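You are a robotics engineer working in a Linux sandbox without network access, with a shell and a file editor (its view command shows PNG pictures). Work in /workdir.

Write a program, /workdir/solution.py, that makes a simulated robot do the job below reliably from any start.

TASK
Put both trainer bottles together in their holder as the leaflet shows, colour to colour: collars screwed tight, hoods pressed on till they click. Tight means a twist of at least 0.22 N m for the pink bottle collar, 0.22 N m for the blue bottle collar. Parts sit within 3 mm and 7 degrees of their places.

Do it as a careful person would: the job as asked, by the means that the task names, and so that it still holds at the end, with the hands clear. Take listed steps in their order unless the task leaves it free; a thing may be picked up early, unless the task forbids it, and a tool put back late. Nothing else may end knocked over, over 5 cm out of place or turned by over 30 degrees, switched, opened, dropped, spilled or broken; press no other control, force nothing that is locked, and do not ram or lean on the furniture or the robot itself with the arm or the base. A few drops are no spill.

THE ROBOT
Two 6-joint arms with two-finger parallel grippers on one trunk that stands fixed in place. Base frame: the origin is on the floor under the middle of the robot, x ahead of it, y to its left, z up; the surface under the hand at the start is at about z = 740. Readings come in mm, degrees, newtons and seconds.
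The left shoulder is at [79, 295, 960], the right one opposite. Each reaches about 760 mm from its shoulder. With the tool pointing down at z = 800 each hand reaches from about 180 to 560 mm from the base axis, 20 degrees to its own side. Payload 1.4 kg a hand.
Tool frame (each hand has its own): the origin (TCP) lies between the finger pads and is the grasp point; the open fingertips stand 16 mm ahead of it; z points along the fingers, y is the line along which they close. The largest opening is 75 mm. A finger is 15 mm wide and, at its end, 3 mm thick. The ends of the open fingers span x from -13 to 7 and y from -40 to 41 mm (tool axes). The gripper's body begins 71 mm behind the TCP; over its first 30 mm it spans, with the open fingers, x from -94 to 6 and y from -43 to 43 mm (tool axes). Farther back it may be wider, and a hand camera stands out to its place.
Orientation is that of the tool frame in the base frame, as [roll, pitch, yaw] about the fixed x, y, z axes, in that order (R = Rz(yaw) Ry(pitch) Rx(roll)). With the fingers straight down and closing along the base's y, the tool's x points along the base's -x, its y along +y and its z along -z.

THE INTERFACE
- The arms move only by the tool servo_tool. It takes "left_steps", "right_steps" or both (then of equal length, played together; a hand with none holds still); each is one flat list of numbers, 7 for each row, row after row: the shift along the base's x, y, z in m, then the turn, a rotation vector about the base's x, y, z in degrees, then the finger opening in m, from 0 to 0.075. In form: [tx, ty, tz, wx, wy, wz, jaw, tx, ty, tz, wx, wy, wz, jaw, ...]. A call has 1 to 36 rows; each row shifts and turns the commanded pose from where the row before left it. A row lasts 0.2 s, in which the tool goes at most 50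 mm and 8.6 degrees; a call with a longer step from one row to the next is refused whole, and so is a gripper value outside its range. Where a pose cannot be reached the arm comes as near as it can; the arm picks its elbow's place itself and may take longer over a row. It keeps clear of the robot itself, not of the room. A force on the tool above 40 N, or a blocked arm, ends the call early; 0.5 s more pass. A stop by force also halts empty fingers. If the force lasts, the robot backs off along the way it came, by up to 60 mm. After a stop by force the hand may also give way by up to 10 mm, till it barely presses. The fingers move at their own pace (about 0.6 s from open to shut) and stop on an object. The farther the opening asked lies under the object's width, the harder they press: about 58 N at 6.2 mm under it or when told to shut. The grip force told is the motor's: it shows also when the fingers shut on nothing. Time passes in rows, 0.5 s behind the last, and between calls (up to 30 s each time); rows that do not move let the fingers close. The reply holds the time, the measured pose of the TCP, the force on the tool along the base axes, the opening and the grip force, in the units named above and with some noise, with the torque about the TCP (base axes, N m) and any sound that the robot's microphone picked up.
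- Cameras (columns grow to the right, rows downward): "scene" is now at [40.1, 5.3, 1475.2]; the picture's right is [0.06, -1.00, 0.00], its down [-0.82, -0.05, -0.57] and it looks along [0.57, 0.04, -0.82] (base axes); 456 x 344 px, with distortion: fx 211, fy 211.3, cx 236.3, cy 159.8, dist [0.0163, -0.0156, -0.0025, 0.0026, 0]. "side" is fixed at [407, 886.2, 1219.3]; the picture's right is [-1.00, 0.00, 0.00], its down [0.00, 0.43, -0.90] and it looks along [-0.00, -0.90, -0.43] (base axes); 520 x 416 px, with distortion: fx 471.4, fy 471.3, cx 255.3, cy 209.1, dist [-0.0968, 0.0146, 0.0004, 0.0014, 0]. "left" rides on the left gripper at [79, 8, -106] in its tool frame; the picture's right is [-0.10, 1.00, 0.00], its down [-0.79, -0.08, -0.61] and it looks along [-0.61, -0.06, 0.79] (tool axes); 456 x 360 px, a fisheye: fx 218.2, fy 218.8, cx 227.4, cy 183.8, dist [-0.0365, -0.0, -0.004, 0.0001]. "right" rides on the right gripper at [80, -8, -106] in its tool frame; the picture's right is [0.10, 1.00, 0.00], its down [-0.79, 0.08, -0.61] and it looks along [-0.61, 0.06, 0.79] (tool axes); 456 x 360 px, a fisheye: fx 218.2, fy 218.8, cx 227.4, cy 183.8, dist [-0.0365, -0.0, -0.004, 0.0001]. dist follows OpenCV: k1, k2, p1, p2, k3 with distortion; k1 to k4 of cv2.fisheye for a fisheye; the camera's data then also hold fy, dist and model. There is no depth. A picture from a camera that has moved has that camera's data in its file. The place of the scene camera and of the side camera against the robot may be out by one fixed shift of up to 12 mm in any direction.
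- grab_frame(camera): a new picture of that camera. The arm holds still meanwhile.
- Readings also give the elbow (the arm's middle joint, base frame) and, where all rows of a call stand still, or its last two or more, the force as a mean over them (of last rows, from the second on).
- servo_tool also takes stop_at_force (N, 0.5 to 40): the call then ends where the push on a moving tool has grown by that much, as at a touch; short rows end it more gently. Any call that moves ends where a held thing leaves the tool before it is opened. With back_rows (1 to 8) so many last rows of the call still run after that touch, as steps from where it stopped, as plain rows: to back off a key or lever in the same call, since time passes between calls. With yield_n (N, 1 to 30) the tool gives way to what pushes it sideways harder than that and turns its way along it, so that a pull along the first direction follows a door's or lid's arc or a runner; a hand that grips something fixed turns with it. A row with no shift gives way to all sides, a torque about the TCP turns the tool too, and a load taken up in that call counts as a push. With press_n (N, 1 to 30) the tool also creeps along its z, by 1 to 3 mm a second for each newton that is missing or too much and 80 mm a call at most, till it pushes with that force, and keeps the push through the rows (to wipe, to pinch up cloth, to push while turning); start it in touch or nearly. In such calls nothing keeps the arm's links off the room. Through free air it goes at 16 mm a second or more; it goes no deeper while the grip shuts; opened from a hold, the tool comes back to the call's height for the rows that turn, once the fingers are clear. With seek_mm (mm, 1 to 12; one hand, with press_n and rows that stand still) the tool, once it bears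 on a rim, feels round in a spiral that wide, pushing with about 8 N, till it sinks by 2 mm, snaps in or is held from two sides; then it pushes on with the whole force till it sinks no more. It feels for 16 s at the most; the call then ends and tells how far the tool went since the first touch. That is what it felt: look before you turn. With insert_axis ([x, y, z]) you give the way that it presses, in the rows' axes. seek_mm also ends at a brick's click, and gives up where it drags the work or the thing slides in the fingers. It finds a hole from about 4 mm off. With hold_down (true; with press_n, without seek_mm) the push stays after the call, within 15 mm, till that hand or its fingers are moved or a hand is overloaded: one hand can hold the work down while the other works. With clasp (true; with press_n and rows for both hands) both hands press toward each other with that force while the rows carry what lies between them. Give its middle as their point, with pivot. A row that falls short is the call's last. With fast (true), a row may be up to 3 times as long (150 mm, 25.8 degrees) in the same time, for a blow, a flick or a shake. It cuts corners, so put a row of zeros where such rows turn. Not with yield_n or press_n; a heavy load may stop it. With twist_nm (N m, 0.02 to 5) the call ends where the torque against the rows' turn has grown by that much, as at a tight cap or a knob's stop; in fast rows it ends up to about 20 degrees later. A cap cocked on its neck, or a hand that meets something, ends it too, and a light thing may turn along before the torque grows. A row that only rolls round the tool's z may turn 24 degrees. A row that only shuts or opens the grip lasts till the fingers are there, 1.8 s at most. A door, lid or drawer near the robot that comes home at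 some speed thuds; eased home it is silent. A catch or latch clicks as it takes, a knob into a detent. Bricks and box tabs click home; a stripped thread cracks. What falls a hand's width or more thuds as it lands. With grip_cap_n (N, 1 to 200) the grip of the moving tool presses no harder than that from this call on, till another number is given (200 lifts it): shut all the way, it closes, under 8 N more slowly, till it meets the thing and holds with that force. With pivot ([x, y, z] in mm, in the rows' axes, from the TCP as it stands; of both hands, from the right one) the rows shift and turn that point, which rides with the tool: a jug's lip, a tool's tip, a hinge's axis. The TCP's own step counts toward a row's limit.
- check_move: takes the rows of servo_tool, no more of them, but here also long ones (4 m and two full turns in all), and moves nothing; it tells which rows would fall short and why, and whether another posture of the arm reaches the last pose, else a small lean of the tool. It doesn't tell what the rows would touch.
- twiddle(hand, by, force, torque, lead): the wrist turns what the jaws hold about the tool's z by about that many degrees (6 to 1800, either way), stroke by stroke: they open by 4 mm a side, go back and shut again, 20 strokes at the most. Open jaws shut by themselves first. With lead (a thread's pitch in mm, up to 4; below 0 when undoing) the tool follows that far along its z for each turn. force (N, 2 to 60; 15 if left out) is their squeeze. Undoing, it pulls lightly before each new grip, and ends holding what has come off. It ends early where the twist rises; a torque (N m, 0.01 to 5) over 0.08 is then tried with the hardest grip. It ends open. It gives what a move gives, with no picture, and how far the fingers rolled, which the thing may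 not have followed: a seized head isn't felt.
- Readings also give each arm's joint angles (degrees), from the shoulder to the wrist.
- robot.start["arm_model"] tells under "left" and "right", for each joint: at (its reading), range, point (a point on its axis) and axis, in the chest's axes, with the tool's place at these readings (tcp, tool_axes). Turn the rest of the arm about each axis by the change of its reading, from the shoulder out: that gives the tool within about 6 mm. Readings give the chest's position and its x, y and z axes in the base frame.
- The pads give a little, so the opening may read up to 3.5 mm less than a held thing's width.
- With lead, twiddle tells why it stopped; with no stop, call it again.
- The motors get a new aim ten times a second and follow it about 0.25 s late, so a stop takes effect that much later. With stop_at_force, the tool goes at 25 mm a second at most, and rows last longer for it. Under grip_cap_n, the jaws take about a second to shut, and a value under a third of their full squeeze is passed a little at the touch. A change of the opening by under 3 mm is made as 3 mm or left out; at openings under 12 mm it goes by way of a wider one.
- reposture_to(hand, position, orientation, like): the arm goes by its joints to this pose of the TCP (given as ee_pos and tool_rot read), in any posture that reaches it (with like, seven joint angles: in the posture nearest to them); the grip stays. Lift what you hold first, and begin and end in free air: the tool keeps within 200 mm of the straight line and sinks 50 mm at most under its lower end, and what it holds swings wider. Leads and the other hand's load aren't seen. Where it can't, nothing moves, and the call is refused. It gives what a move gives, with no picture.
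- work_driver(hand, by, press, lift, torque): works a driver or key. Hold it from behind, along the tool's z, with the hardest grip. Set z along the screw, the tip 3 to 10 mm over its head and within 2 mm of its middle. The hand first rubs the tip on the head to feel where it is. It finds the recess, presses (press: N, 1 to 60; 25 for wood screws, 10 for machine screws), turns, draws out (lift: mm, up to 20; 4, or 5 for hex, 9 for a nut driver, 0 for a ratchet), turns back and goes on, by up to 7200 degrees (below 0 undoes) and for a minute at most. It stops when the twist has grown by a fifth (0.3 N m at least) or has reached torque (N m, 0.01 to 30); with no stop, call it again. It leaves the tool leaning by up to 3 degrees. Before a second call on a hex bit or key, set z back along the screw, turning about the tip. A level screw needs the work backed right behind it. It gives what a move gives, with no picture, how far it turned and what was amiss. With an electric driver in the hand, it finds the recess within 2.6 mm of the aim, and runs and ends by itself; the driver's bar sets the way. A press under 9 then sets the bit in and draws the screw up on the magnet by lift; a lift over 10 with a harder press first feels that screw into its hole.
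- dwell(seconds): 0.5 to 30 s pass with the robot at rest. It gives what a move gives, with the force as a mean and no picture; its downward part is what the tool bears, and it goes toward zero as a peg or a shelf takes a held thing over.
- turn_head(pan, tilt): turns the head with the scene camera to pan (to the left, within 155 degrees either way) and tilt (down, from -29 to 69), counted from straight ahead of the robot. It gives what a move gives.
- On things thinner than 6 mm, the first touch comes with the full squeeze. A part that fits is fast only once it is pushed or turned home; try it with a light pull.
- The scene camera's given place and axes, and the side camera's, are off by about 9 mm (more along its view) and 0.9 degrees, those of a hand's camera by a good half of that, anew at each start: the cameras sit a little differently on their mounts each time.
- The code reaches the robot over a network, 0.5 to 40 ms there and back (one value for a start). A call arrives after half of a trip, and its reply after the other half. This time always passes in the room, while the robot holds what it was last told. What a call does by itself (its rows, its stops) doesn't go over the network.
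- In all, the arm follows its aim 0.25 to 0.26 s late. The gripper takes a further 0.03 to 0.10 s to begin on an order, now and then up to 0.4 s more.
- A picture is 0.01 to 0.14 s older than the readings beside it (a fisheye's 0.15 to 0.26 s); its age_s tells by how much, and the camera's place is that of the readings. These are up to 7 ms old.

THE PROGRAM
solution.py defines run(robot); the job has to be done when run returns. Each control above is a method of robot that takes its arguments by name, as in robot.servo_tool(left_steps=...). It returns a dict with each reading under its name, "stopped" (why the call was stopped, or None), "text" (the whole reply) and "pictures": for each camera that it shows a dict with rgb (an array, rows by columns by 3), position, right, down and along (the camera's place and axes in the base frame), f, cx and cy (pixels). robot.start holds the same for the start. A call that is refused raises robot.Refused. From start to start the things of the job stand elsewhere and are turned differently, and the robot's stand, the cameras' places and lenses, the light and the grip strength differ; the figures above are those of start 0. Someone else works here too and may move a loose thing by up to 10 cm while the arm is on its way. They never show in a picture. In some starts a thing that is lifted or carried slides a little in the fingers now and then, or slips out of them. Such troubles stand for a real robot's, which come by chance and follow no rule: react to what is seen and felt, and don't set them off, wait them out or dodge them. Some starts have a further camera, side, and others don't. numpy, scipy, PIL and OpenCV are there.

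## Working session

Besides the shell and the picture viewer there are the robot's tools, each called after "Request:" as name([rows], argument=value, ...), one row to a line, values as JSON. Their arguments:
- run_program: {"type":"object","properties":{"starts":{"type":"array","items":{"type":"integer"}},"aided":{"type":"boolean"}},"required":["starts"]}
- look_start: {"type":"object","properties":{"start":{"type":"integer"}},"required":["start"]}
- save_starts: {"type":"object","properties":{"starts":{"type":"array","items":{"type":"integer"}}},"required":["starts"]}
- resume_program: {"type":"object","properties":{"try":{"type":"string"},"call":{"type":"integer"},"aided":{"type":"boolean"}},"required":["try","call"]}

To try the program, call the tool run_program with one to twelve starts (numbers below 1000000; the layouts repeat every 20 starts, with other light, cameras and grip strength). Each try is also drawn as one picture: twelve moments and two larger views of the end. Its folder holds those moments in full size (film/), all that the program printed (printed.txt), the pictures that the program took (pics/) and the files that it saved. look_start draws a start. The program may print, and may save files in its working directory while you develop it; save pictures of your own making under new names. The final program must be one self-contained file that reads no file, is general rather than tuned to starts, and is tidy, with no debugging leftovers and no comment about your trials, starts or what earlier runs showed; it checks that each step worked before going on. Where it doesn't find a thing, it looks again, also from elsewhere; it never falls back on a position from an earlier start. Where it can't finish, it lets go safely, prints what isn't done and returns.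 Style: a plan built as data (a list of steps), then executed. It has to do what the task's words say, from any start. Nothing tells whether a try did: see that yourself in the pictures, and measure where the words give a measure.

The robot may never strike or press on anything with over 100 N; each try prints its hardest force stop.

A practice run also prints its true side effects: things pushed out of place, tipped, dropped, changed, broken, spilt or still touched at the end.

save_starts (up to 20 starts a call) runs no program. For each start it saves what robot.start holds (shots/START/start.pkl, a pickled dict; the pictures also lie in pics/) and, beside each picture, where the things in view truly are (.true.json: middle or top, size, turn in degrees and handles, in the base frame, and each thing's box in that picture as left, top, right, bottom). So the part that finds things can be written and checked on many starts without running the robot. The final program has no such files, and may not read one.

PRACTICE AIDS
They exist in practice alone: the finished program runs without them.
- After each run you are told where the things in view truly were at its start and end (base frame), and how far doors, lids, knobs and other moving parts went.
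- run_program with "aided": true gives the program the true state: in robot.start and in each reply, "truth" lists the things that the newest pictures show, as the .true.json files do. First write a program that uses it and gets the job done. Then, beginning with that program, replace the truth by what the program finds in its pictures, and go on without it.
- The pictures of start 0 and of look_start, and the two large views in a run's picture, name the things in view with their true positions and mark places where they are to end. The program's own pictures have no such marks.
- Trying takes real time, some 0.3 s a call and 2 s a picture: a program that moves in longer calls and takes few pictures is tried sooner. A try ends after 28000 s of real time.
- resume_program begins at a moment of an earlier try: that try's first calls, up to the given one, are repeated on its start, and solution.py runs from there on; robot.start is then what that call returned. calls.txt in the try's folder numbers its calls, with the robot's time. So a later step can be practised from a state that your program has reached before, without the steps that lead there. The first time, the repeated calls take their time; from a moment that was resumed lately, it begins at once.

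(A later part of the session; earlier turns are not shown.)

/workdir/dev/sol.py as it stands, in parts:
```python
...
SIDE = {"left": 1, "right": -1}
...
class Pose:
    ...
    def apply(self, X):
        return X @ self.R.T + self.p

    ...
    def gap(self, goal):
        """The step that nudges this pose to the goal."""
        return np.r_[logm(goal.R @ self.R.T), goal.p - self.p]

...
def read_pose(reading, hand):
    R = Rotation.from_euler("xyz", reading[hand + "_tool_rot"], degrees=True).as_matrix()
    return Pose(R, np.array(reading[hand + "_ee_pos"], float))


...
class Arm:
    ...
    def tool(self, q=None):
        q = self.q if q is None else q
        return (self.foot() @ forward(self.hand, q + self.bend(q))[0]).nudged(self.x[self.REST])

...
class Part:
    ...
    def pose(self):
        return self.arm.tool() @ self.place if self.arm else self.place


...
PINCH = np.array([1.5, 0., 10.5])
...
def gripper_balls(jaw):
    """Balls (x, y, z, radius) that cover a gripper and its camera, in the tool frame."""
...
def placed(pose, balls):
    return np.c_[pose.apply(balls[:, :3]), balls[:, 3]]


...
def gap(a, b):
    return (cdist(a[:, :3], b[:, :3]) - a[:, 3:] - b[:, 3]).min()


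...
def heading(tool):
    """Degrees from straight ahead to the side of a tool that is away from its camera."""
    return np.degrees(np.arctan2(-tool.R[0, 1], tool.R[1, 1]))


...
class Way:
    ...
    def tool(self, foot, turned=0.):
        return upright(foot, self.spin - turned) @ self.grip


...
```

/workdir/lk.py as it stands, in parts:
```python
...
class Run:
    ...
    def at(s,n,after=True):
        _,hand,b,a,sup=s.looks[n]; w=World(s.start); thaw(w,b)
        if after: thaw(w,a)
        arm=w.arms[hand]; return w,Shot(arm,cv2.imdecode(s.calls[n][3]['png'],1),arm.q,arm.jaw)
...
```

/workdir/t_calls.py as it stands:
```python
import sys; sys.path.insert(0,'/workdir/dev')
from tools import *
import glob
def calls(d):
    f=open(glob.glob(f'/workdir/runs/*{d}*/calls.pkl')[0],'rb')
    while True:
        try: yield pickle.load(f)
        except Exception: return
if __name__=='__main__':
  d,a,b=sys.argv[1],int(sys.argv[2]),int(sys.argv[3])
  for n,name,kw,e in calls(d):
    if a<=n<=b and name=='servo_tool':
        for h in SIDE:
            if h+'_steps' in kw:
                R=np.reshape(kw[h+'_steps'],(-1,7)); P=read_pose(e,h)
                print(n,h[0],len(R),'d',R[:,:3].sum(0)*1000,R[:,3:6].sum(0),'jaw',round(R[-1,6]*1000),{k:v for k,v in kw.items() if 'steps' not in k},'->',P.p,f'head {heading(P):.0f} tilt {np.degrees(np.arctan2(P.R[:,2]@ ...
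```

```bash
cd /workdir && cat > t_two.py <<'EOF'
from t_calls import *
d,a,b=sys.argv[1],int(sys.argv[2]),int(sys.argv[3])
T=None
for n,name,kw,e in calls(d):
    if a<=n<=b:
        if name=='servo_tool':
            o=''
            for h in SIDE:
                P=read_pose(e,h); mv=''
                if h+'_steps' in kw: R=np.reshape(kw[h+'_steps'],(-1,7)); mv=f"{len(R)}x d{R[:,:3].sum(0)*1000} r{R[:,5].sum():.0f}"
                if mv or e[h+'_grip_force']>2: o+=f" | {h[0]} {mv} {P.p} h{heading(P):.1f} F{e[h+'_contact_force']} T{e[h+'_wrist_torque']} w{e[h+'_gripper_width']} g{e[h+'_grip_force']}"
            print(n,o,(e['stopped'] or '')[:40],e.get('heard') or '')
        elif len(sys.argv)>4 and e.get('truth'):
            print(n,'   truth',[(t['name'].split()[-1],t['centre'],t['yaw'],t['tilt']) for t in e['truth'] if sys.argv[4] in t['name']])
EOF
python3 t_two.py 013_start62 765 831 blue | cut -c1-330
```

```text
765  | l 3x d[0. 0. 0.] r0 [517.1  72.7 869.7] h-36.9 F[-0.7, -0.6, 1.3] T[-0.01, 0.01, 0.01] w67.9 g0.0  
766    truth [('bottle', [522.0, 70.0, 804.0], 89.0, 0), ('ring', [522.0, 70.0, 812.0], 83.0, 0), ('collar', [522.0, 70.0, 858.0], 80.0, 0), ('hood', [423.0, -295.0, 766.0], -93.0, 0)]
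767    truth [('bottle', [522.0, 70.0, 804.0], 89.0, 0), ('ring', [522.0, 70.0, 812.0], 83.0, 0), ('collar', [522.0, 70.0, 858.0], 80.0, 0), ('hood', [423.0, -295.0, 766.0], -93.0, 0)]
768  | l 4x d[ 0.  -0.  43.6] r1 [515.8  71.2 907.8] h-37.3 F[1.0, -0.4, -1.6] T[-0.01, -0.02, -0.03] w67.9 g0.1  
769  | l 15x d[-174.2  358.9   88.7] r61 [342.5 430.  997. ] h24.8 F[1.8, 1.0, 0.9] T[-0.01, 0.0, -0.01] w67.9 g0.0  
770  | r 10x d[109.2 182.7 -40.7] r16 [516.8  67.6 919.1] h77.7 F[-4.1, -2.9, -1.0] T[0.0, -0.03, -0.01] w67.9 g0.0  
771  | l 17x d[ 186.4 -308.5 -154.7] r32 [528.8 122.5 846.1] h81.5 F[-2.0, -0.3, 1.2] T[0.04, 0.02, 0.0] w67.9 g0.1  
772    truth [('bottle', [522.0, 70.0, 804.0], 89.0, 0), ('ring', [522.0, 70.0, 812.0], 83.0, 0), ('collar', [522.0, 70.0, 858.0], 80.0, 0), ('hood', [423.0, -295.0, 766.0], -93.0, 0)]
773  | l 3x d[ -3.4 -22.7 -13.1] r-0 [525.2 100.6 830.8] h81.4 F[2.0, 0.2, -0.7] T[0.03, -0.03, -0.04] w67.9 g0.0  
774    truth [('bottle', [522.0, 70.0, 804.0], 89.0, 0), ('ring', [522.0, 70.0, 812.0], 83.0, 0), ('collar', [522.0, 70.0, 858.0], 80.0, 0), ('hood', [423.0, -295.0, 766.0], -93.0, 0)]
775  | l 4x d[ -3.1 -20.  -12.9] r-0 [522.5  79.4 818.1] h81.2 F[0.5, 0.1, 0.6] T[0.04, -0.02, -0.01] w67.9 g0.1  
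776    truth [('bottle', [522.0, 70.0, 804.0], 89.0, 0), ('ring', [522.0, 70.0, 812.0], 83.0, 0), ('collar', [522.0, 70.0, 858.0], 80.0, 0), ('hood', [423.0, -295.0, 766.0], -93.0, 0)]
777  | l 3x d[0. 0. 0.] r0 [522.7  79.3 818.2] h81.3 F[0.3, -0.3, -0.3] T[0.06, -0.03, 0.02] w52.7 g30.8  
778  | l  [522.7  79.3 818.2] h81.3 F[0.3, -0.1, -0.1] T[0.03, -0.02, 0.01] w52.7 g30.9 | r 4x d[-0.5 -0.5  0.9] r0 [514.8  68.4 917. ] h77.8 F[-0.4, -0.8, -1.3] T[-0.02, -0.02, -0.01] w67.9 g0.1  
779    truth [('bottle', [522.0, 70.0, 804.0], 89.0, 0), ('ring', [522.0, 70.0, 812.0], 83.0, 0), ('collar', [522.0, 70.0, 857.0], 80.0, 0), ('hood', [423.0, -295.0, 766.0], -93.0, 0)]
780  | l  [522.7  79.3 818.3] h81.3 F[-0.9, 0.1, 1.2] T[0.05, 0.02, -0.02] w52.7 g30.9 | r 3x d[  0.2   2.9 -20.5] r0 [514.   69.4 895.7] h78.1 F[3.5, 1.5, 0.1] T[0.0, 0.02, 0.0] w67.9 g0.1  
781    truth [('bottle', [522.0, 70.0, 804.0], 89.0, 0), ('ring', [522.0, 70.0, 812.0], 83.0, 0), ('collar', [522.0, 70.0, 858.0], 80.0, 0), ('hood', [423.0, -295.0, 766.0], -93.0, 0)]
782  | l  [522.7  79.3 818.3] h81.3 F[0.0, 0.1, 0.2] T[0.01, 0.04, -0.04] w52.7 g30.5 | r 4x d[ -0.2  -0.2 -23.8] r0 [513.5  68.4 876.1] h78.1 F[0.5, -0.2, 1.4] T[-0.06, 0.05, 0.02] w67.9 g0.1  
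783    truth [('bottle', [522.0, 70.0, 804.0], 89.0, 0), ('ring', [522.0, 70.0, 812.0], 83.0, 0), ('collar', [522.0, 70.0, 858.0], 80.0, 0), ('hood', [423.0, -295.0, 766.0], -93.0, 0)]
784  | l  [522.7  79.3 818.3] h81.3 F[0.3, 0.3, 0.8] T[0.01, 0.01, -0.01] w52.7 g31.2 | r 2x d[1.9 0.7 0.2] r0 [516.7  70.9 876.4] h78.4 F[-4.2, -1.8, -0.5] T[-0.02, -0.03, -0.04] w67.9 g0.0  
785  | l  [522.7  79.3 818.3] h81.3 F[0.1, 0.3, 0.7] T[0.07, -0.02, -0.02] w52.7 g31.3 | r 2x d[-0.7  0.3  0.2] r-0 [516.5  71.  876.6] h78.4 F[0.9, 0.0, 0.0] T[-0.01, -0.01, -0.03] w67.9 g0.2  
786  | l  [522.5  79.4 818.1] h81.2 F[-0.6, -0.2, 0.5] T[0.02, -0.03, -0.02] w52.7 g30.6 | r 3x d[0. 0. 0.] r0 [515.9  70.9 876.4] h78.4 F[-0.2, -1.4, 0.2] T[-0.02, -0.03, 0.03] w50.5 g34.9  
787  | l  [522.1  79.2 818.4] h81.5 F[1.2, 1.1, 1.1] T[0.15, -0.05, -0.17] w52.7 g33.9 | r 4x d[-1.7 -3.9 -5.9] r-1 [514.8  71.8 875.8] h78.5 F[2.0, 0.4, 1.8] T[-0.1, 0.15, 0.13] w50.5 g35.0  
788  | l  [522.1  79.5 818.4] h81.2 F[2.9, 0.7, 0.7] T[-0.01, 0.01, -0.25] w52.7 g34.2 | r 4x d[-0.3  0.1  0.1] r-2 [514.   71.8 875.8] h77.8 F[2.1, -0.1, 3.6] T[-0.01, 0.09, 0.32] w50.5 g34.6  
789  | l  [521.8  79.6 818.5] h81.1 F[1.4, 1.9, 0.4] T[-0.02, 0.09, -0.33] w52.7 g34.2 | r 4x d[-0.3  0.1  0.1] r-2 [513.5  72.2 875.8] h76.7 F[2.2, -0.2, 3.6] T[-0.03, 0.03, 0.39] w50.5 g35.4  
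790  | l  [521.6  79.8 818.5] h81.0 F[1.6, 1.7, 1.2] T[-0.02, 0.09, -0.44] w52.7 g34.3 | r 4x d[-0.3  0.1  0.1] r-2 [513.2  72.8 875.8] h75.0 F[1.8, -0.7, 4.9] T[-0.02, 0.0, 0.47] w50.5 g34.8  
791  | l  [522.1  79.7 818.5] h81.4 F[1.9, 0.3, 0.5] T[0.01, 0.02, -0.04] w52.7 g34.5 | r 3x d[0. 0. 0.] r0 [513.2  69.8 872.6] h73.1 F[-3.4, -1.0, 0.9] T[0.04, -0.04, 0.06] w68.5 g0.1  
792  | l 3x d[0. 0. 0.] r0 [523.4  79.5 819.7] h81.4 F[-2.4, -0.2, 1.3] T[-0.02, 0.0, -0.01] w69.8 g0.0  
793  | r 4x d[-2.4 -1.5 40.8] r0 [510.1  68.1 908.5] h73.0 F[-0.1, 0.0, -1.2] T[0.0, -0.04, 0.04] w68.5 g0.1  
794  | l 5x d[ 6.4 40.9 26.6] r0 [528.4 120.7 843.4] h81.8 F[-0.4, 0.0, -0.9] T[-0.02, -0.01, 0.01] w69.8 g0.0  
795    truth [('bottle', [522.0, 70.0, 804.0], 89.0, 0), ('ring', [521.0, 70.0, 812.0], 83.0, 0), ('collar', [522.0, 70.0, 858.0], 77.0, 0), ('hood', [423.0, -295.0, 766.0], -93.0, 0)]
796    truth [('bottle', [522.0, 70.0, 804.0], 89.0, 0), ('ring', [521.0, 70.0, 812.0], 83.0, 0), ('collar', [522.0, 70.0, 858.0], 77.0, 0), ('hood', [423.0, -295.0, 766.0], -93.0, 0)]
797  | r 9x d[-106.3 -180.4   49.3] r-10 [ 406.9 -113.   960.6] h63.3 F[2.5, 1.6, 0.6] T[0.03, -0.02, 0.0] w75.0 g0.1  
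798  | l 26x d[-12.5 -55.5  67.4] r-38 [513.3  63.7 911.1] h33.3 F[-4.3, 4.2, -1.9] T[-0.03, 0.0, 0.0] w69.8 g0.0  
799    truth [('bottle', [522.0, 70.0, 804.0], 89.0, 0), ('ring', [521.0, 70.0, 812.0], 83.0, 0), ('collar', [522.0, 70.0, 858.0], 77.0, 0), ('hood', [423.0, -295.0, 766.0], -93.0, 0)]
800  | l 3x d[  2.   -0.6 -23.1] r-0 [516.9  61.8 889.5] h33.3 F[0.3, 0.4, 1.2] T[0.02, 0.01, -0.01] w69.8 g0.0  
801    truth [('bottle', [522.0, 70.0, 804.0], 89.0, 0), ('ring', [521.0, 70.0, 812.0], 83.0, 0), ('collar', [522.0, 70.0, 858.0], 77.0, 0), ('hood', [423.0, -295.0, 766.0], -93.0, 0)]
802  | l 4x d[ -1.4   0.6 -23.4] r-0 [516.   63.1 866.1] h33.3 F[-0.9, 0.3, 1.0] T[-0.02, 0.05, 0.01] w69.8 g0.0  
803    truth [('bottle', [522.0, 70.0, 804.0], 89.0, 0), ('ring', [521.0, 70.0, 812.0], 83.0, 0), ('collar', [522.0, 70.0, 858.0], 77.0, 0), ('hood', [423.0, -295.0, 766.0], -93.0, 0)]
804  | l 2x d[0.6 1.9 0.4] r-0 [516.   65.3 865.1] h33.4 F[1.2, 0.0, 0.0] T[0.01, 0.01, -0.01] w69.8 g0.1  
805  | l 2x d[ 0.5 -0.1  1.1] r-0 [517.3  66.2 865.4] h33.1 F[-1.9, 0.9, -0.6] T[-0.01, -0.01, -0.01] w69.8 g0.1  
806  | l 2x d[-0.6 -0.8  0.7] r0 [517.5  65.3 866.7] h33.1 F[-0.2, 0.8, -0.6] T[0.01, 0.02, -0.01] w69.8 g0.1  
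807  | l 3x d[0. 0. 0.] r0 [517.5  65.3 865.9] h33.0 F[-1.2, 1.2, 0.5] T[0.03, -0.02, 0.0] w50.8 g31.7  
808  | l 19x d[ 4.5  5.7 -3.1] r-130 [521.9  71.3 867.7] h-96.4 F[-3.9, 1.6, 2.3] T[0.01, 0.03, 0.04] w50.8 g31.7  
809  | l 3x d[0. 0. 0.] r0 [522.   71.7 868.1] h-96.3 F[1.0, -0.2, -0.2] T[0.0, -0.02, 0.01] w68.8 g0.0  
810    truth [('bottle', [522.0, 70.0, 804.0], -22.0, 0), ('ring', [523.0, 70.0, 812.0], -28.0, 0), ('collar', [522.0, 70.0, 857.0], -52.0, 0), ('hood', [423.0, -295.0, 766.0], -93.0, 0)]
811    truth [('bottle', [522.0, 70.0, 804.0], -22.0, 0), ('ring', [523.0, 70.0, 812.0], -28.0, 0), ('collar', [522.0, 70.0, 857.0], -52.0, 0), ('hood', [423.0, -295.0, 766.0], -93.0, 0)]
812  | l 13x d[-3.6 -5.   1.4] r89 [518.7  66.  867.3] h-8.4 F[0.9, 0.0, 0.1] T[-0.02, 0.0, -0.03] w68.8 g0.1  
813    truth [('bottle', [522.0, 70.0, 804.0], -22.0, 0), ('ring', [523.0, 70.0, 812.0], -28.0, 0), ('collar', [522.0, 70.0, 857.0], -52.0, 0), ('hood', [423.0, -295.0, 766.0], -93.0, 0)]
814  | l 2x d[-1.8  2.3  1.3] r0 [514.5  69.3 865.4] h-7.5 F[3.6, -1.5, -1.0] T[0.02, 0.03, -0.05] w68.8 g0.0  
815  | l 2x d[ 1.8 -0.8  2.4] r-0 [516.4  68.6 867.4] h-7.5 F[1.5, -1.1, 0.1] T[0.02, 0.0, -0.02] w68.8 g0.1  
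816  | l 2x d[ 0.1 -0.   0.5] r-0 [517.   68.6 867.8] h-7.7 F[-0.9, 0.8, -0.8] T[0.0, 0.01, 0.04] w68.8 g0.0  
817  | l 3x d[0. 0. 0.] r0 [517.6  68.5 868.8] h-7.6 F[-1.2, 1.0, 0.0] T[-0.01, -0.04, 0.04] w50.8 g33.2  
818  | l 9x d[ 0.4  3.  -3.9] r-49 [519.4  71.  867.8] h-56.3 F[1.5, -0.7, 2.7] T[0.02, 0.04, 0.05] w50.8 g32.8  
819  | l 3x d[0. 0. 0.] r0 [518.7  71.7 866.7] h-56.3 F[0.9, 0.3, 0.7] T[0.01, 0.0, 0.01] w68.8 g0.1  
820    truth [('bottle', [522.0, 70.0, 804.0], -64.0, 0), ('ring', [523.0, 70.0, 812.0], -70.0, 0), ('collar', [522.0, 70.0, 857.0], -101.0, 0), ('hood', [423.0, -295.0, 766.0], -93.0, 0)]
821    truth [('bottle', [522.0, 70.0, 804.0], -64.0, 0), ('ring', [523.0, 70.0, 812.0], -70.0, 0), ('collar', [522.0, 70.0, 857.0], -101.0, 0), ('hood', [423.0, -295.0, 766.0], -93.0, 0)]
822  | l 5x d[-1.6 -2.6 -0.9] r28 [516.3  68.2 863.5] h-29.6 F[3.2, -0.7, -0.4] T[0.03, 0.0, -0.04] w68.8 g0.0  
823    truth [('bottle', [522.0, 70.0, 804.0], -64.0, 0), ('ring', [523.0, 70.0, 812.0], -70.0, 0), ('collar', [522.0, 70.0, 857.0], -101.0, 0), ('hood', [423.0, -295.0, 766.0], -93.0, 0)]
824  | l 2x d[0.9 2.1 5.2] r0 [516.5  70.2 867.3] h-29.1 F[2.1, -1.1, -0.7] T[-0.01, 0.03, -0.05] w68.8 g0.1  
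825  | l 2x d[0.7 0.3 0.9] r-0 [517.7  70.4 868.6] h-29.0 F[1.1, -0.6, -1.5] T[0.01, 0.03, -0.02] w68.8 g0.1  
826  | l 2x d[-0.3  0.1  0.1] r-0 [517.7  70.3 868.7] h-29.0 F[0.5, -0.4, -0.9] T[-0.05, 0.04, -0.04] w68.8 g0.0  
827  | l 3x d[0. 0. 0.] r0 [517.6  70.2 868.8] h-28.9 F[3.5, -1.5, -0.2] T[0.0, 0.02, -0.01] w50.5 g34.7  
828  | l 3x d[-0.7 -0.6 -6. ] r-7 [518.4  70.1 867.3] h-34.9 F[-1.7, 1.5, 2.3] T[0.06, 0.06, 0.06] w50.5 g34.8  
829  | l 3x d[0. 0. 0.] r0 [518.3  69.5 866.7] h-35.5 F[-2.4, 1.1, -0.2] T[0.01, -0.02, 0.06] w68.5 g0.0  
830    truth [('bottle', [522.0, 70.0, 804.0], -70.0, 0), ('ring', [522.0, 69.0, 812.0], -75.0, 0), ('collar', [522.0, 70.0, 857.0], -107.0, 0), ('hood', [423.0, -295.0, 766.0], -93.0, 0)]
831    truth [('bottle', [522.0, 70.0, 804.0], -70.0, 0), ('ring', [522.0, 69.0, 812.0], -75.0, 0), ('collar', [522.0, 70.0, 857.0], -107.0, 0), ('hood', [423.0, -295.0, 766.0], -93.0, 0)]
```

```bash
cd /workdir && python3 lk.py 013_start62:776 013_start62:783 013_start62:783r 013_start62:803 && python3 - <<'EOF'
import sys; sys.path.insert(0,'/workdir')
from lk import *
r=Run('/workdir/runs/013_start62')
for n in (783,):
    w,s=r.at(n); b=w.parts['blue','bottle'].pose
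    for h in SIDE:
        t=w.arms[h].tool(); print(h,t.p-b.p,'pinch',t.apply(PINCH)-b.p,heading(t),np.degrees(np.arccos(-t.R[2,2])))
    B=[placed(w.arms[h].tool(),gripper_balls(52)) for h in SIDE]; print(gap(*B))
    print(w.parts['blue','collar'].pose.p-b.p)
EOF
python3 t_two.py 013_start62 590 630 pink | cut -c1-300 | grep -v truth
```

```text
left [ 2.8  7.9 64.9] pinch [ 1.2 -1.6 60.4] 80.1000035237 56.73094768626428
right [ -4.7  -9.5 117.4] pinch [ -2.9  -3.  109.2] 74.6717709624754 47.68179648202155
29.065557684582046
[ 0.2  0.7 97.2]
591  | l 3x d[ -1.    1.7 -21.2] r0 [541.9 -53.9 894.7] h-15.5 F[-0.6, 0.6, 0.8] T[0.03, 0.05, -0.01] w67.9 g0.0 | r  [538.8 -66.5 825. ] h-88.1 F[2.4, 0.4, -0.5] T[0.03, -0.02, 0.0] w52.7 g30.4  
593  | l 4x d[ -0.4  -0.2 -24.7] r-0 [539.9 -53.9 868. ] h-15.6 F[-2.1, 2.0, 0.4] T[0.04, 0.05, -0.03] w67.9 g0.1 | r  [538.8 -66.5 825.1] h-88.1 F[2.7, -0.6, 0.1] T[0.05, -0.01, 0.0] w52.7 g30.8  
595  | l 2x d[-0.2 -1.4  1.1] r0 [540.4 -54.5 868.6] h-15.6 F[-2.0, 2.6, 0.8] T[-0.01, 0.01, 0.0] w67.9 g0.1 | r  [538.8 -66.5 825.1] h-88.1 F[3.3, -0.6, 0.2] T[-0.01, -0.07, 0.01] w52.7 g30.8  
596  | l 2x d[-0.5 -0.6  0.4] r0 [540.  -55.2 868.1] h-15.7 F[-1.5, 2.9, 1.0] T[-0.01, 0.01, -0.01] w67.9 g0.1 | r  [538.8 -66.5 825.2] h-88.1 F[1.7, -0.5, 0.0] T[0.02, -0.01, -0.02] w52.7 g30.8  
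597  | l 2x d[-0.1  0.1  0.8] r0 [540.2 -56.7 870.2] h-15.5 F[-2.1, 2.7, 0.4] T[-0.03, -0.01, -0.07] w67.9 g0.1 | r  [538.8 -66.5 825.2] h-88.1 F[2.0, -0.1, 0.3] T[0.06, 0.04, 0.0] w52.7 g30.6  
598  | l 3x d[0. 0. 0.] r0 [540.5 -56.4 870.1] h-15.5 F[-0.6, -0.3, 2.0] T[-0.02, 0.09, -0.02] w50.8 g34.6 | r  [538.8 -66.5 825.2] h-88.1 F[1.4, -0.2, -0.3] T[0.09, -0.06, 0.06] w52.7 g31.1  
599  | l 4x d[ 2.6 -0.3 -3.2] r-0 [543.4 -56.4 869.4] h-15.6 F[-2.3, 2.2, 3.9] T[-0.03, 0.12, -0.06] w50.8 g35.1 | r  [539.8 -66.5 824.8] h-88.7 F[-0.6, 0.0, 0.7] T[0.14, 0.1, 0.05] w52.4 g34.1  
600  | l 4x d[0.  0.2 0.1] r-2 [545.  -55.8 869.8] h-16.4 F[-1.2, -0.5, 3.2] T[0.07, 0.09, 0.17] w50.8 g35.5 | r  [540.3 -66.5 825. ] h-88.9 F[0.6, -0.5, -0.6] T[-0.01, 0.11, -0.07] w52.7 g35.3  
601  | l 4x d[0.  0.2 0.1] r-2 [545.8 -55.6 869.9] h-18.0 F[-0.8, 0.2, 3.5] T[0.05, 0.04, 0.21] w50.5 g34.0 | r  [540.4 -66.6 824.9] h-88.9 F[0.0, -0.5, 0.2] T[0.15, 0.14, -0.16] w52.7 g35.2  
602  | l 4x d[0.  0.2 0.1] r-2 [546.  -55.4 870.2] h-19.8 F[-0.2, -1.2, 2.9] T[0.04, 0.09, 0.23] w50.5 g33.8 | r  [540.4 -66.5 825. ] h-88.9 F[-0.2, 0.1, 1.4] T[0.09, 0.07, -0.18] w52.7 g34.4  
603  | l 4x d[0.  0.3 0.1] r-2 [545.7 -55.1 870.6] h-21.3 F[1.5, -1.4, 0.9] T[0.01, 0.01, 0.24] w50.5 g33.3 | r  [540.4 -66.5 825. ] h-88.9 F[1.4, -0.4, 0.1] T[0.08, 0.08, -0.19] w52.7 g35.3  
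604  | l 4x d[0.  0.3 0.1] r-2 [545.6 -54.9 870.5] h-23.1 F[0.5, -1.5, 1.4] T[-0.06, 0.07, 0.28] w50.2 g31.9 | r  [540.5 -66.5 825. ] h-88.9 F[0.1, 0.6, 0.0] T[0.19, 0.07, -0.21] w52.7 g35.3  
605  | l 4x d[0.  0.3 0.1] r-2 [546.  -54.7 870.7] h-24.7 F[0.4, -1.8, 2.7] T[-0.09, 0.04, 0.29] w50.2 g32.1 | r  [540.6 -66.5 825. ] h-88.9 F[1.2, -0.4, 0.0] T[0.18, 0.12, -0.23] w52.7 g34.9  
606  | l 4x d[0.  0.3 0.1] r-2 [546.1 -54.4 870.7] h-26.8 F[-0.8, -1.1, 2.0] T[-0.06, 0.03, 0.34] w50.2 g32.3 | r  [540.7 -66.4 825. ] h-89.0 F[1.0, 0.2, -0.3] T[0.16, 0.11, -0.28] w52.7 g35.5  
607  | l 4x d[0.1 0.3 0.1] r-2 [546.4 -54.2 871.1] h-28.1 F[0.1, -1.2, 1.4] T[-0.06, 0.03, 0.35] w50.2 g32.1 | r  [540.9 -66.4 825.1] h-89.1 F[0.8, 0.4, 0.1] T[0.16, 0.11, -0.34] w52.7 g34.8  
608  | l 4x d[0.1 0.3 0.1] r-2 [546.7 -53.8 871. ] h-30.1 F[1.1, -2.2, 2.2] T[-0.06, 0.11, 0.39] w50.2 g31.6 | r  [541.2 -66.2 825.3] h-89.3 F[1.1, -0.2, 0.4] T[0.2, 0.18, -0.38] w52.7 g35.3  
609  | l 4x d[0.1 0.3 0.1] r-2 [546.8 -54.2 870.9] h-32.3 F[-4.2, 1.9, 2.0] T[-0.18, -0.01, 0.33] w50.2 g32.0 | r  [541.4 -66.3 825.4] h-89.4 F[1.3, -0.2, -0.8] T[0.16, 0.16, -0.34] w52.7 g35.1  
610  | l 4x d[0.1 0.3 0.1] r-2 [547.2 -53.7 871.3] h-33.4 F[-3.0, 1.6, 1.3] T[-0.2, -0.01, 0.48] w50.2 g31.9 | r  [541.4 -66.3 825.4] h-89.3 F[2.0, 0.0, 0.6] T[0.15, 0.12, -0.43] w52.7 g35.1  
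611  | l 3x d[0. 0. 0.] r0 [545.5 -54.7 870. ] h-35.3 F[-0.1, -0.7, 1.5] T[-0.04, -0.03, 0.05] w68.2 g0.0 | r  [539.7 -66.2 825.2] h-88.4 F[0.9, 1.1, -0.2] T[0.03, -0.01, 0.0] w52.7 g35.0  
612  | l 4x d[ 3.9 -2.8  0.4] r20 [547.4 -56.3 870.1] h-16.2 F[0.2, -0.2, 1.8] T[0.04, 0.07, -0.03] w68.2 g0.0 | r  [539.7 -66.2 825.2] h-88.5 F[0.1, -0.4, 0.5] T[0.01, -0.01, -0.01] w52.7 g35.3  
614  | l 2x d[-6.4  0.5 -0.6] r0 [540.9 -56.6 865.6] h-15.4 F[2.7, -2.0, -1.0] T[0.02, -0.02, -0.03] w68.2 g0.1 | r  [539.6 -66.1 825.2] h-88.5 F[0.4, 0.2, 0.0] T[0.04, 0.01, 0.0] w52.7 g35.5  
615  | l 2x d[-0.1  0.6  2.8] r-0 [541.2 -56.  867.6] h-15.4 F[1.7, -1.0, -1.4] T[0.01, -0.04, -0.02] w68.2 g0.0 | r  [539.6 -66.1 825.2] h-88.5 F[0.9, 0.3, 0.8] T[-0.03, 0.01, 0.02] w52.7 g34.9  
616  | l 2x d[-0.4  0.1  0.8] r-0 [541.7 -56.2 869.8] h-15.5 F[1.4, -0.3, -2.0] T[-0.02, -0.02, 0.04] w68.2 g0.1 | r  [539.6 -66.1 825.2] h-88.5 F[0.4, 0.2, 0.4] T[0.01, 0.04, -0.02] w52.7 g34.7  
617  | l 3x d[0. 0. 0.] r0 [540.7 -56.5 869.9] h-15.6 F[1.8, -1.8, 0.2] T[-0.04, 0.02, 0.02] w50.8 g34.5 | r  [539.5 -66.1 825.2] h-88.4 F[0.7, 0.0, -0.3] T[0.04, -0.01, -0.03] w52.7 g35.3  
618  | l 4x d[ 2.5 -1.2 -4.6] r-0 [542.1 -56.5 867.6] h-15.6 F[-4.3, 3.9, 2.5] T[0.0, 0.1, -0.06] w50.8 g34.7 | r  [539.8 -66.5 824.7] h-88.4 F[1.2, -0.4, 0.4] T[0.15, 0.09, 0.06] w52.7 g35.4  
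619  | l 4x d[0.  0.3 0.1] r-2 [544.1 -55.6 868.6] h-16.9 F[-3.0, 1.8, 2.1] T[-0.06, -0.06, 0.01] w50.8 g31.3 | r  [540.8 -66.5 824.7] h-88.8 F[7.1, -0.6, -1.1] T[0.19, 0.18, 0.11] w52.7 g31.5  
620  | l 4x d[0.  0.3 0.1] r-2 [544.2 -55.1 869. ] h-17.5 F[0.9, -2.7, 0.7] T[0.0, -0.04, 0.37] w50.8 g31.5 | r  [540.7 -66.3 824.5] h-89.0 F[3.7, -0.3, 0.1] T[0.04, 0.1, -0.3] w52.7 g31.7  
621  | l 4x d[0.  0.3 0.1] r-2 [544.8 -54.8 869. ] h-19.0 F[-1.5, -1.5, 0.1] T[-0.09, -0.04, 0.42] w50.8 g31.8 | r  [540.9 -66.3 824.4] h-89.0 F[0.4, 0.0, 0.3] T[0.14, 0.14, -0.36] w52.7 g31.4  
622  | l 4x d[0.  0.3 0.1] r-2 [545.2 -55.  869.3] h-20.7 F[1.4, -2.6, 0.4] T[-0.04, 0.02, 0.46] w51.1 g32.4 | r  [541.1 -66.2 824.5] h-89.1 F[-0.2, 0.5, -0.5] T[0.07, 0.1, -0.4] w52.7 g31.5  
623  | l 4x d[0.  0.3 0.1] r-2 [545.5 -54.4 869.2] h-22.5 F[0.2, -2.4, 0.7] T[-0.04, 0.05, 0.42] w51.1 g32.7 | r  [541.2 -66.3 824.5] h-89.2 F[-0.1, 0.0, -0.5] T[0.1, 0.07, -0.44] w52.7 g30.8  
624  | l 4x d[0.  0.3 0.1] r-2 [545.7 -54.3 869.5] h-24.4 F[-1.3, -2.0, 0.6] T[-0.09, -0.04, 0.47] w51.1 g32.0 | r  [541.2 -66.2 824.5] h-89.2 F[0.1, 1.2, -0.3] T[0.07, 0.12, -0.42] w52.7 g31.3  
625  | l 4x d[0.1 0.3 0.1] r-2 [546.2 -54.4 869.6] h-26.5 F[1.0, -3.2, 0.1] T[-0.05, -0.01, 0.47] w51.1 g32.5 | r  [541.1 -66.2 824.5] h-89.1 F[-0.9, 1.8, -0.6] T[-0.05, 0.09, -0.43] w52.7 g31.4  
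626  | l 4x d[0.1 0.3 0.1] r-2 [546.4 -54.3 869.7] h-28.2 F[1.6, -3.2, 0.1] T[0.04, 0.02, 0.53] w50.8 g31.7 | r  [541.  -66.1 824.5] h-89.0 F[-0.4, 0.5, -0.2] T[-0.09, 0.01, -0.5] w52.7 g31.3  
627  | l 3x d[0. 0. 0.] r0 [543.2 -54.3 865.8] h-30.0 F[0.2, 0.1, -1.5] T[-0.05, -0.05, 0.05] w68.8 g0.0 | r  [539.8 -66.3 824.4] h-88.4 F[-1.2, -0.9, 0.7] T[-0.03, 0.04, -0.04] w52.7 g32.0  
628  | r 3x d[0. 0. 0.] r0 [539.6 -66.5 824.7] h-88.3 F[-1.0, -0.5, -0.1] T[-0.05, -0.02, -0.01] w69.8 g0.2  
629  | l 4x d[ 1.6  0.  40. ] r0 [544.6 -53.  905.7] h-30.2 F[0.6, -0.8, -1.4] T[-0.02, -0.04, 0.03] w68.8 g0.0  
630  | r 5x d[  1.3 -46.5  20.9] r-0 [ 539.8 -112.5  844.2] h-88.5 F[5.8, -0.4, -1.6] T[-0.06, 0.02, -0.02] w69.8 g0.0  
```

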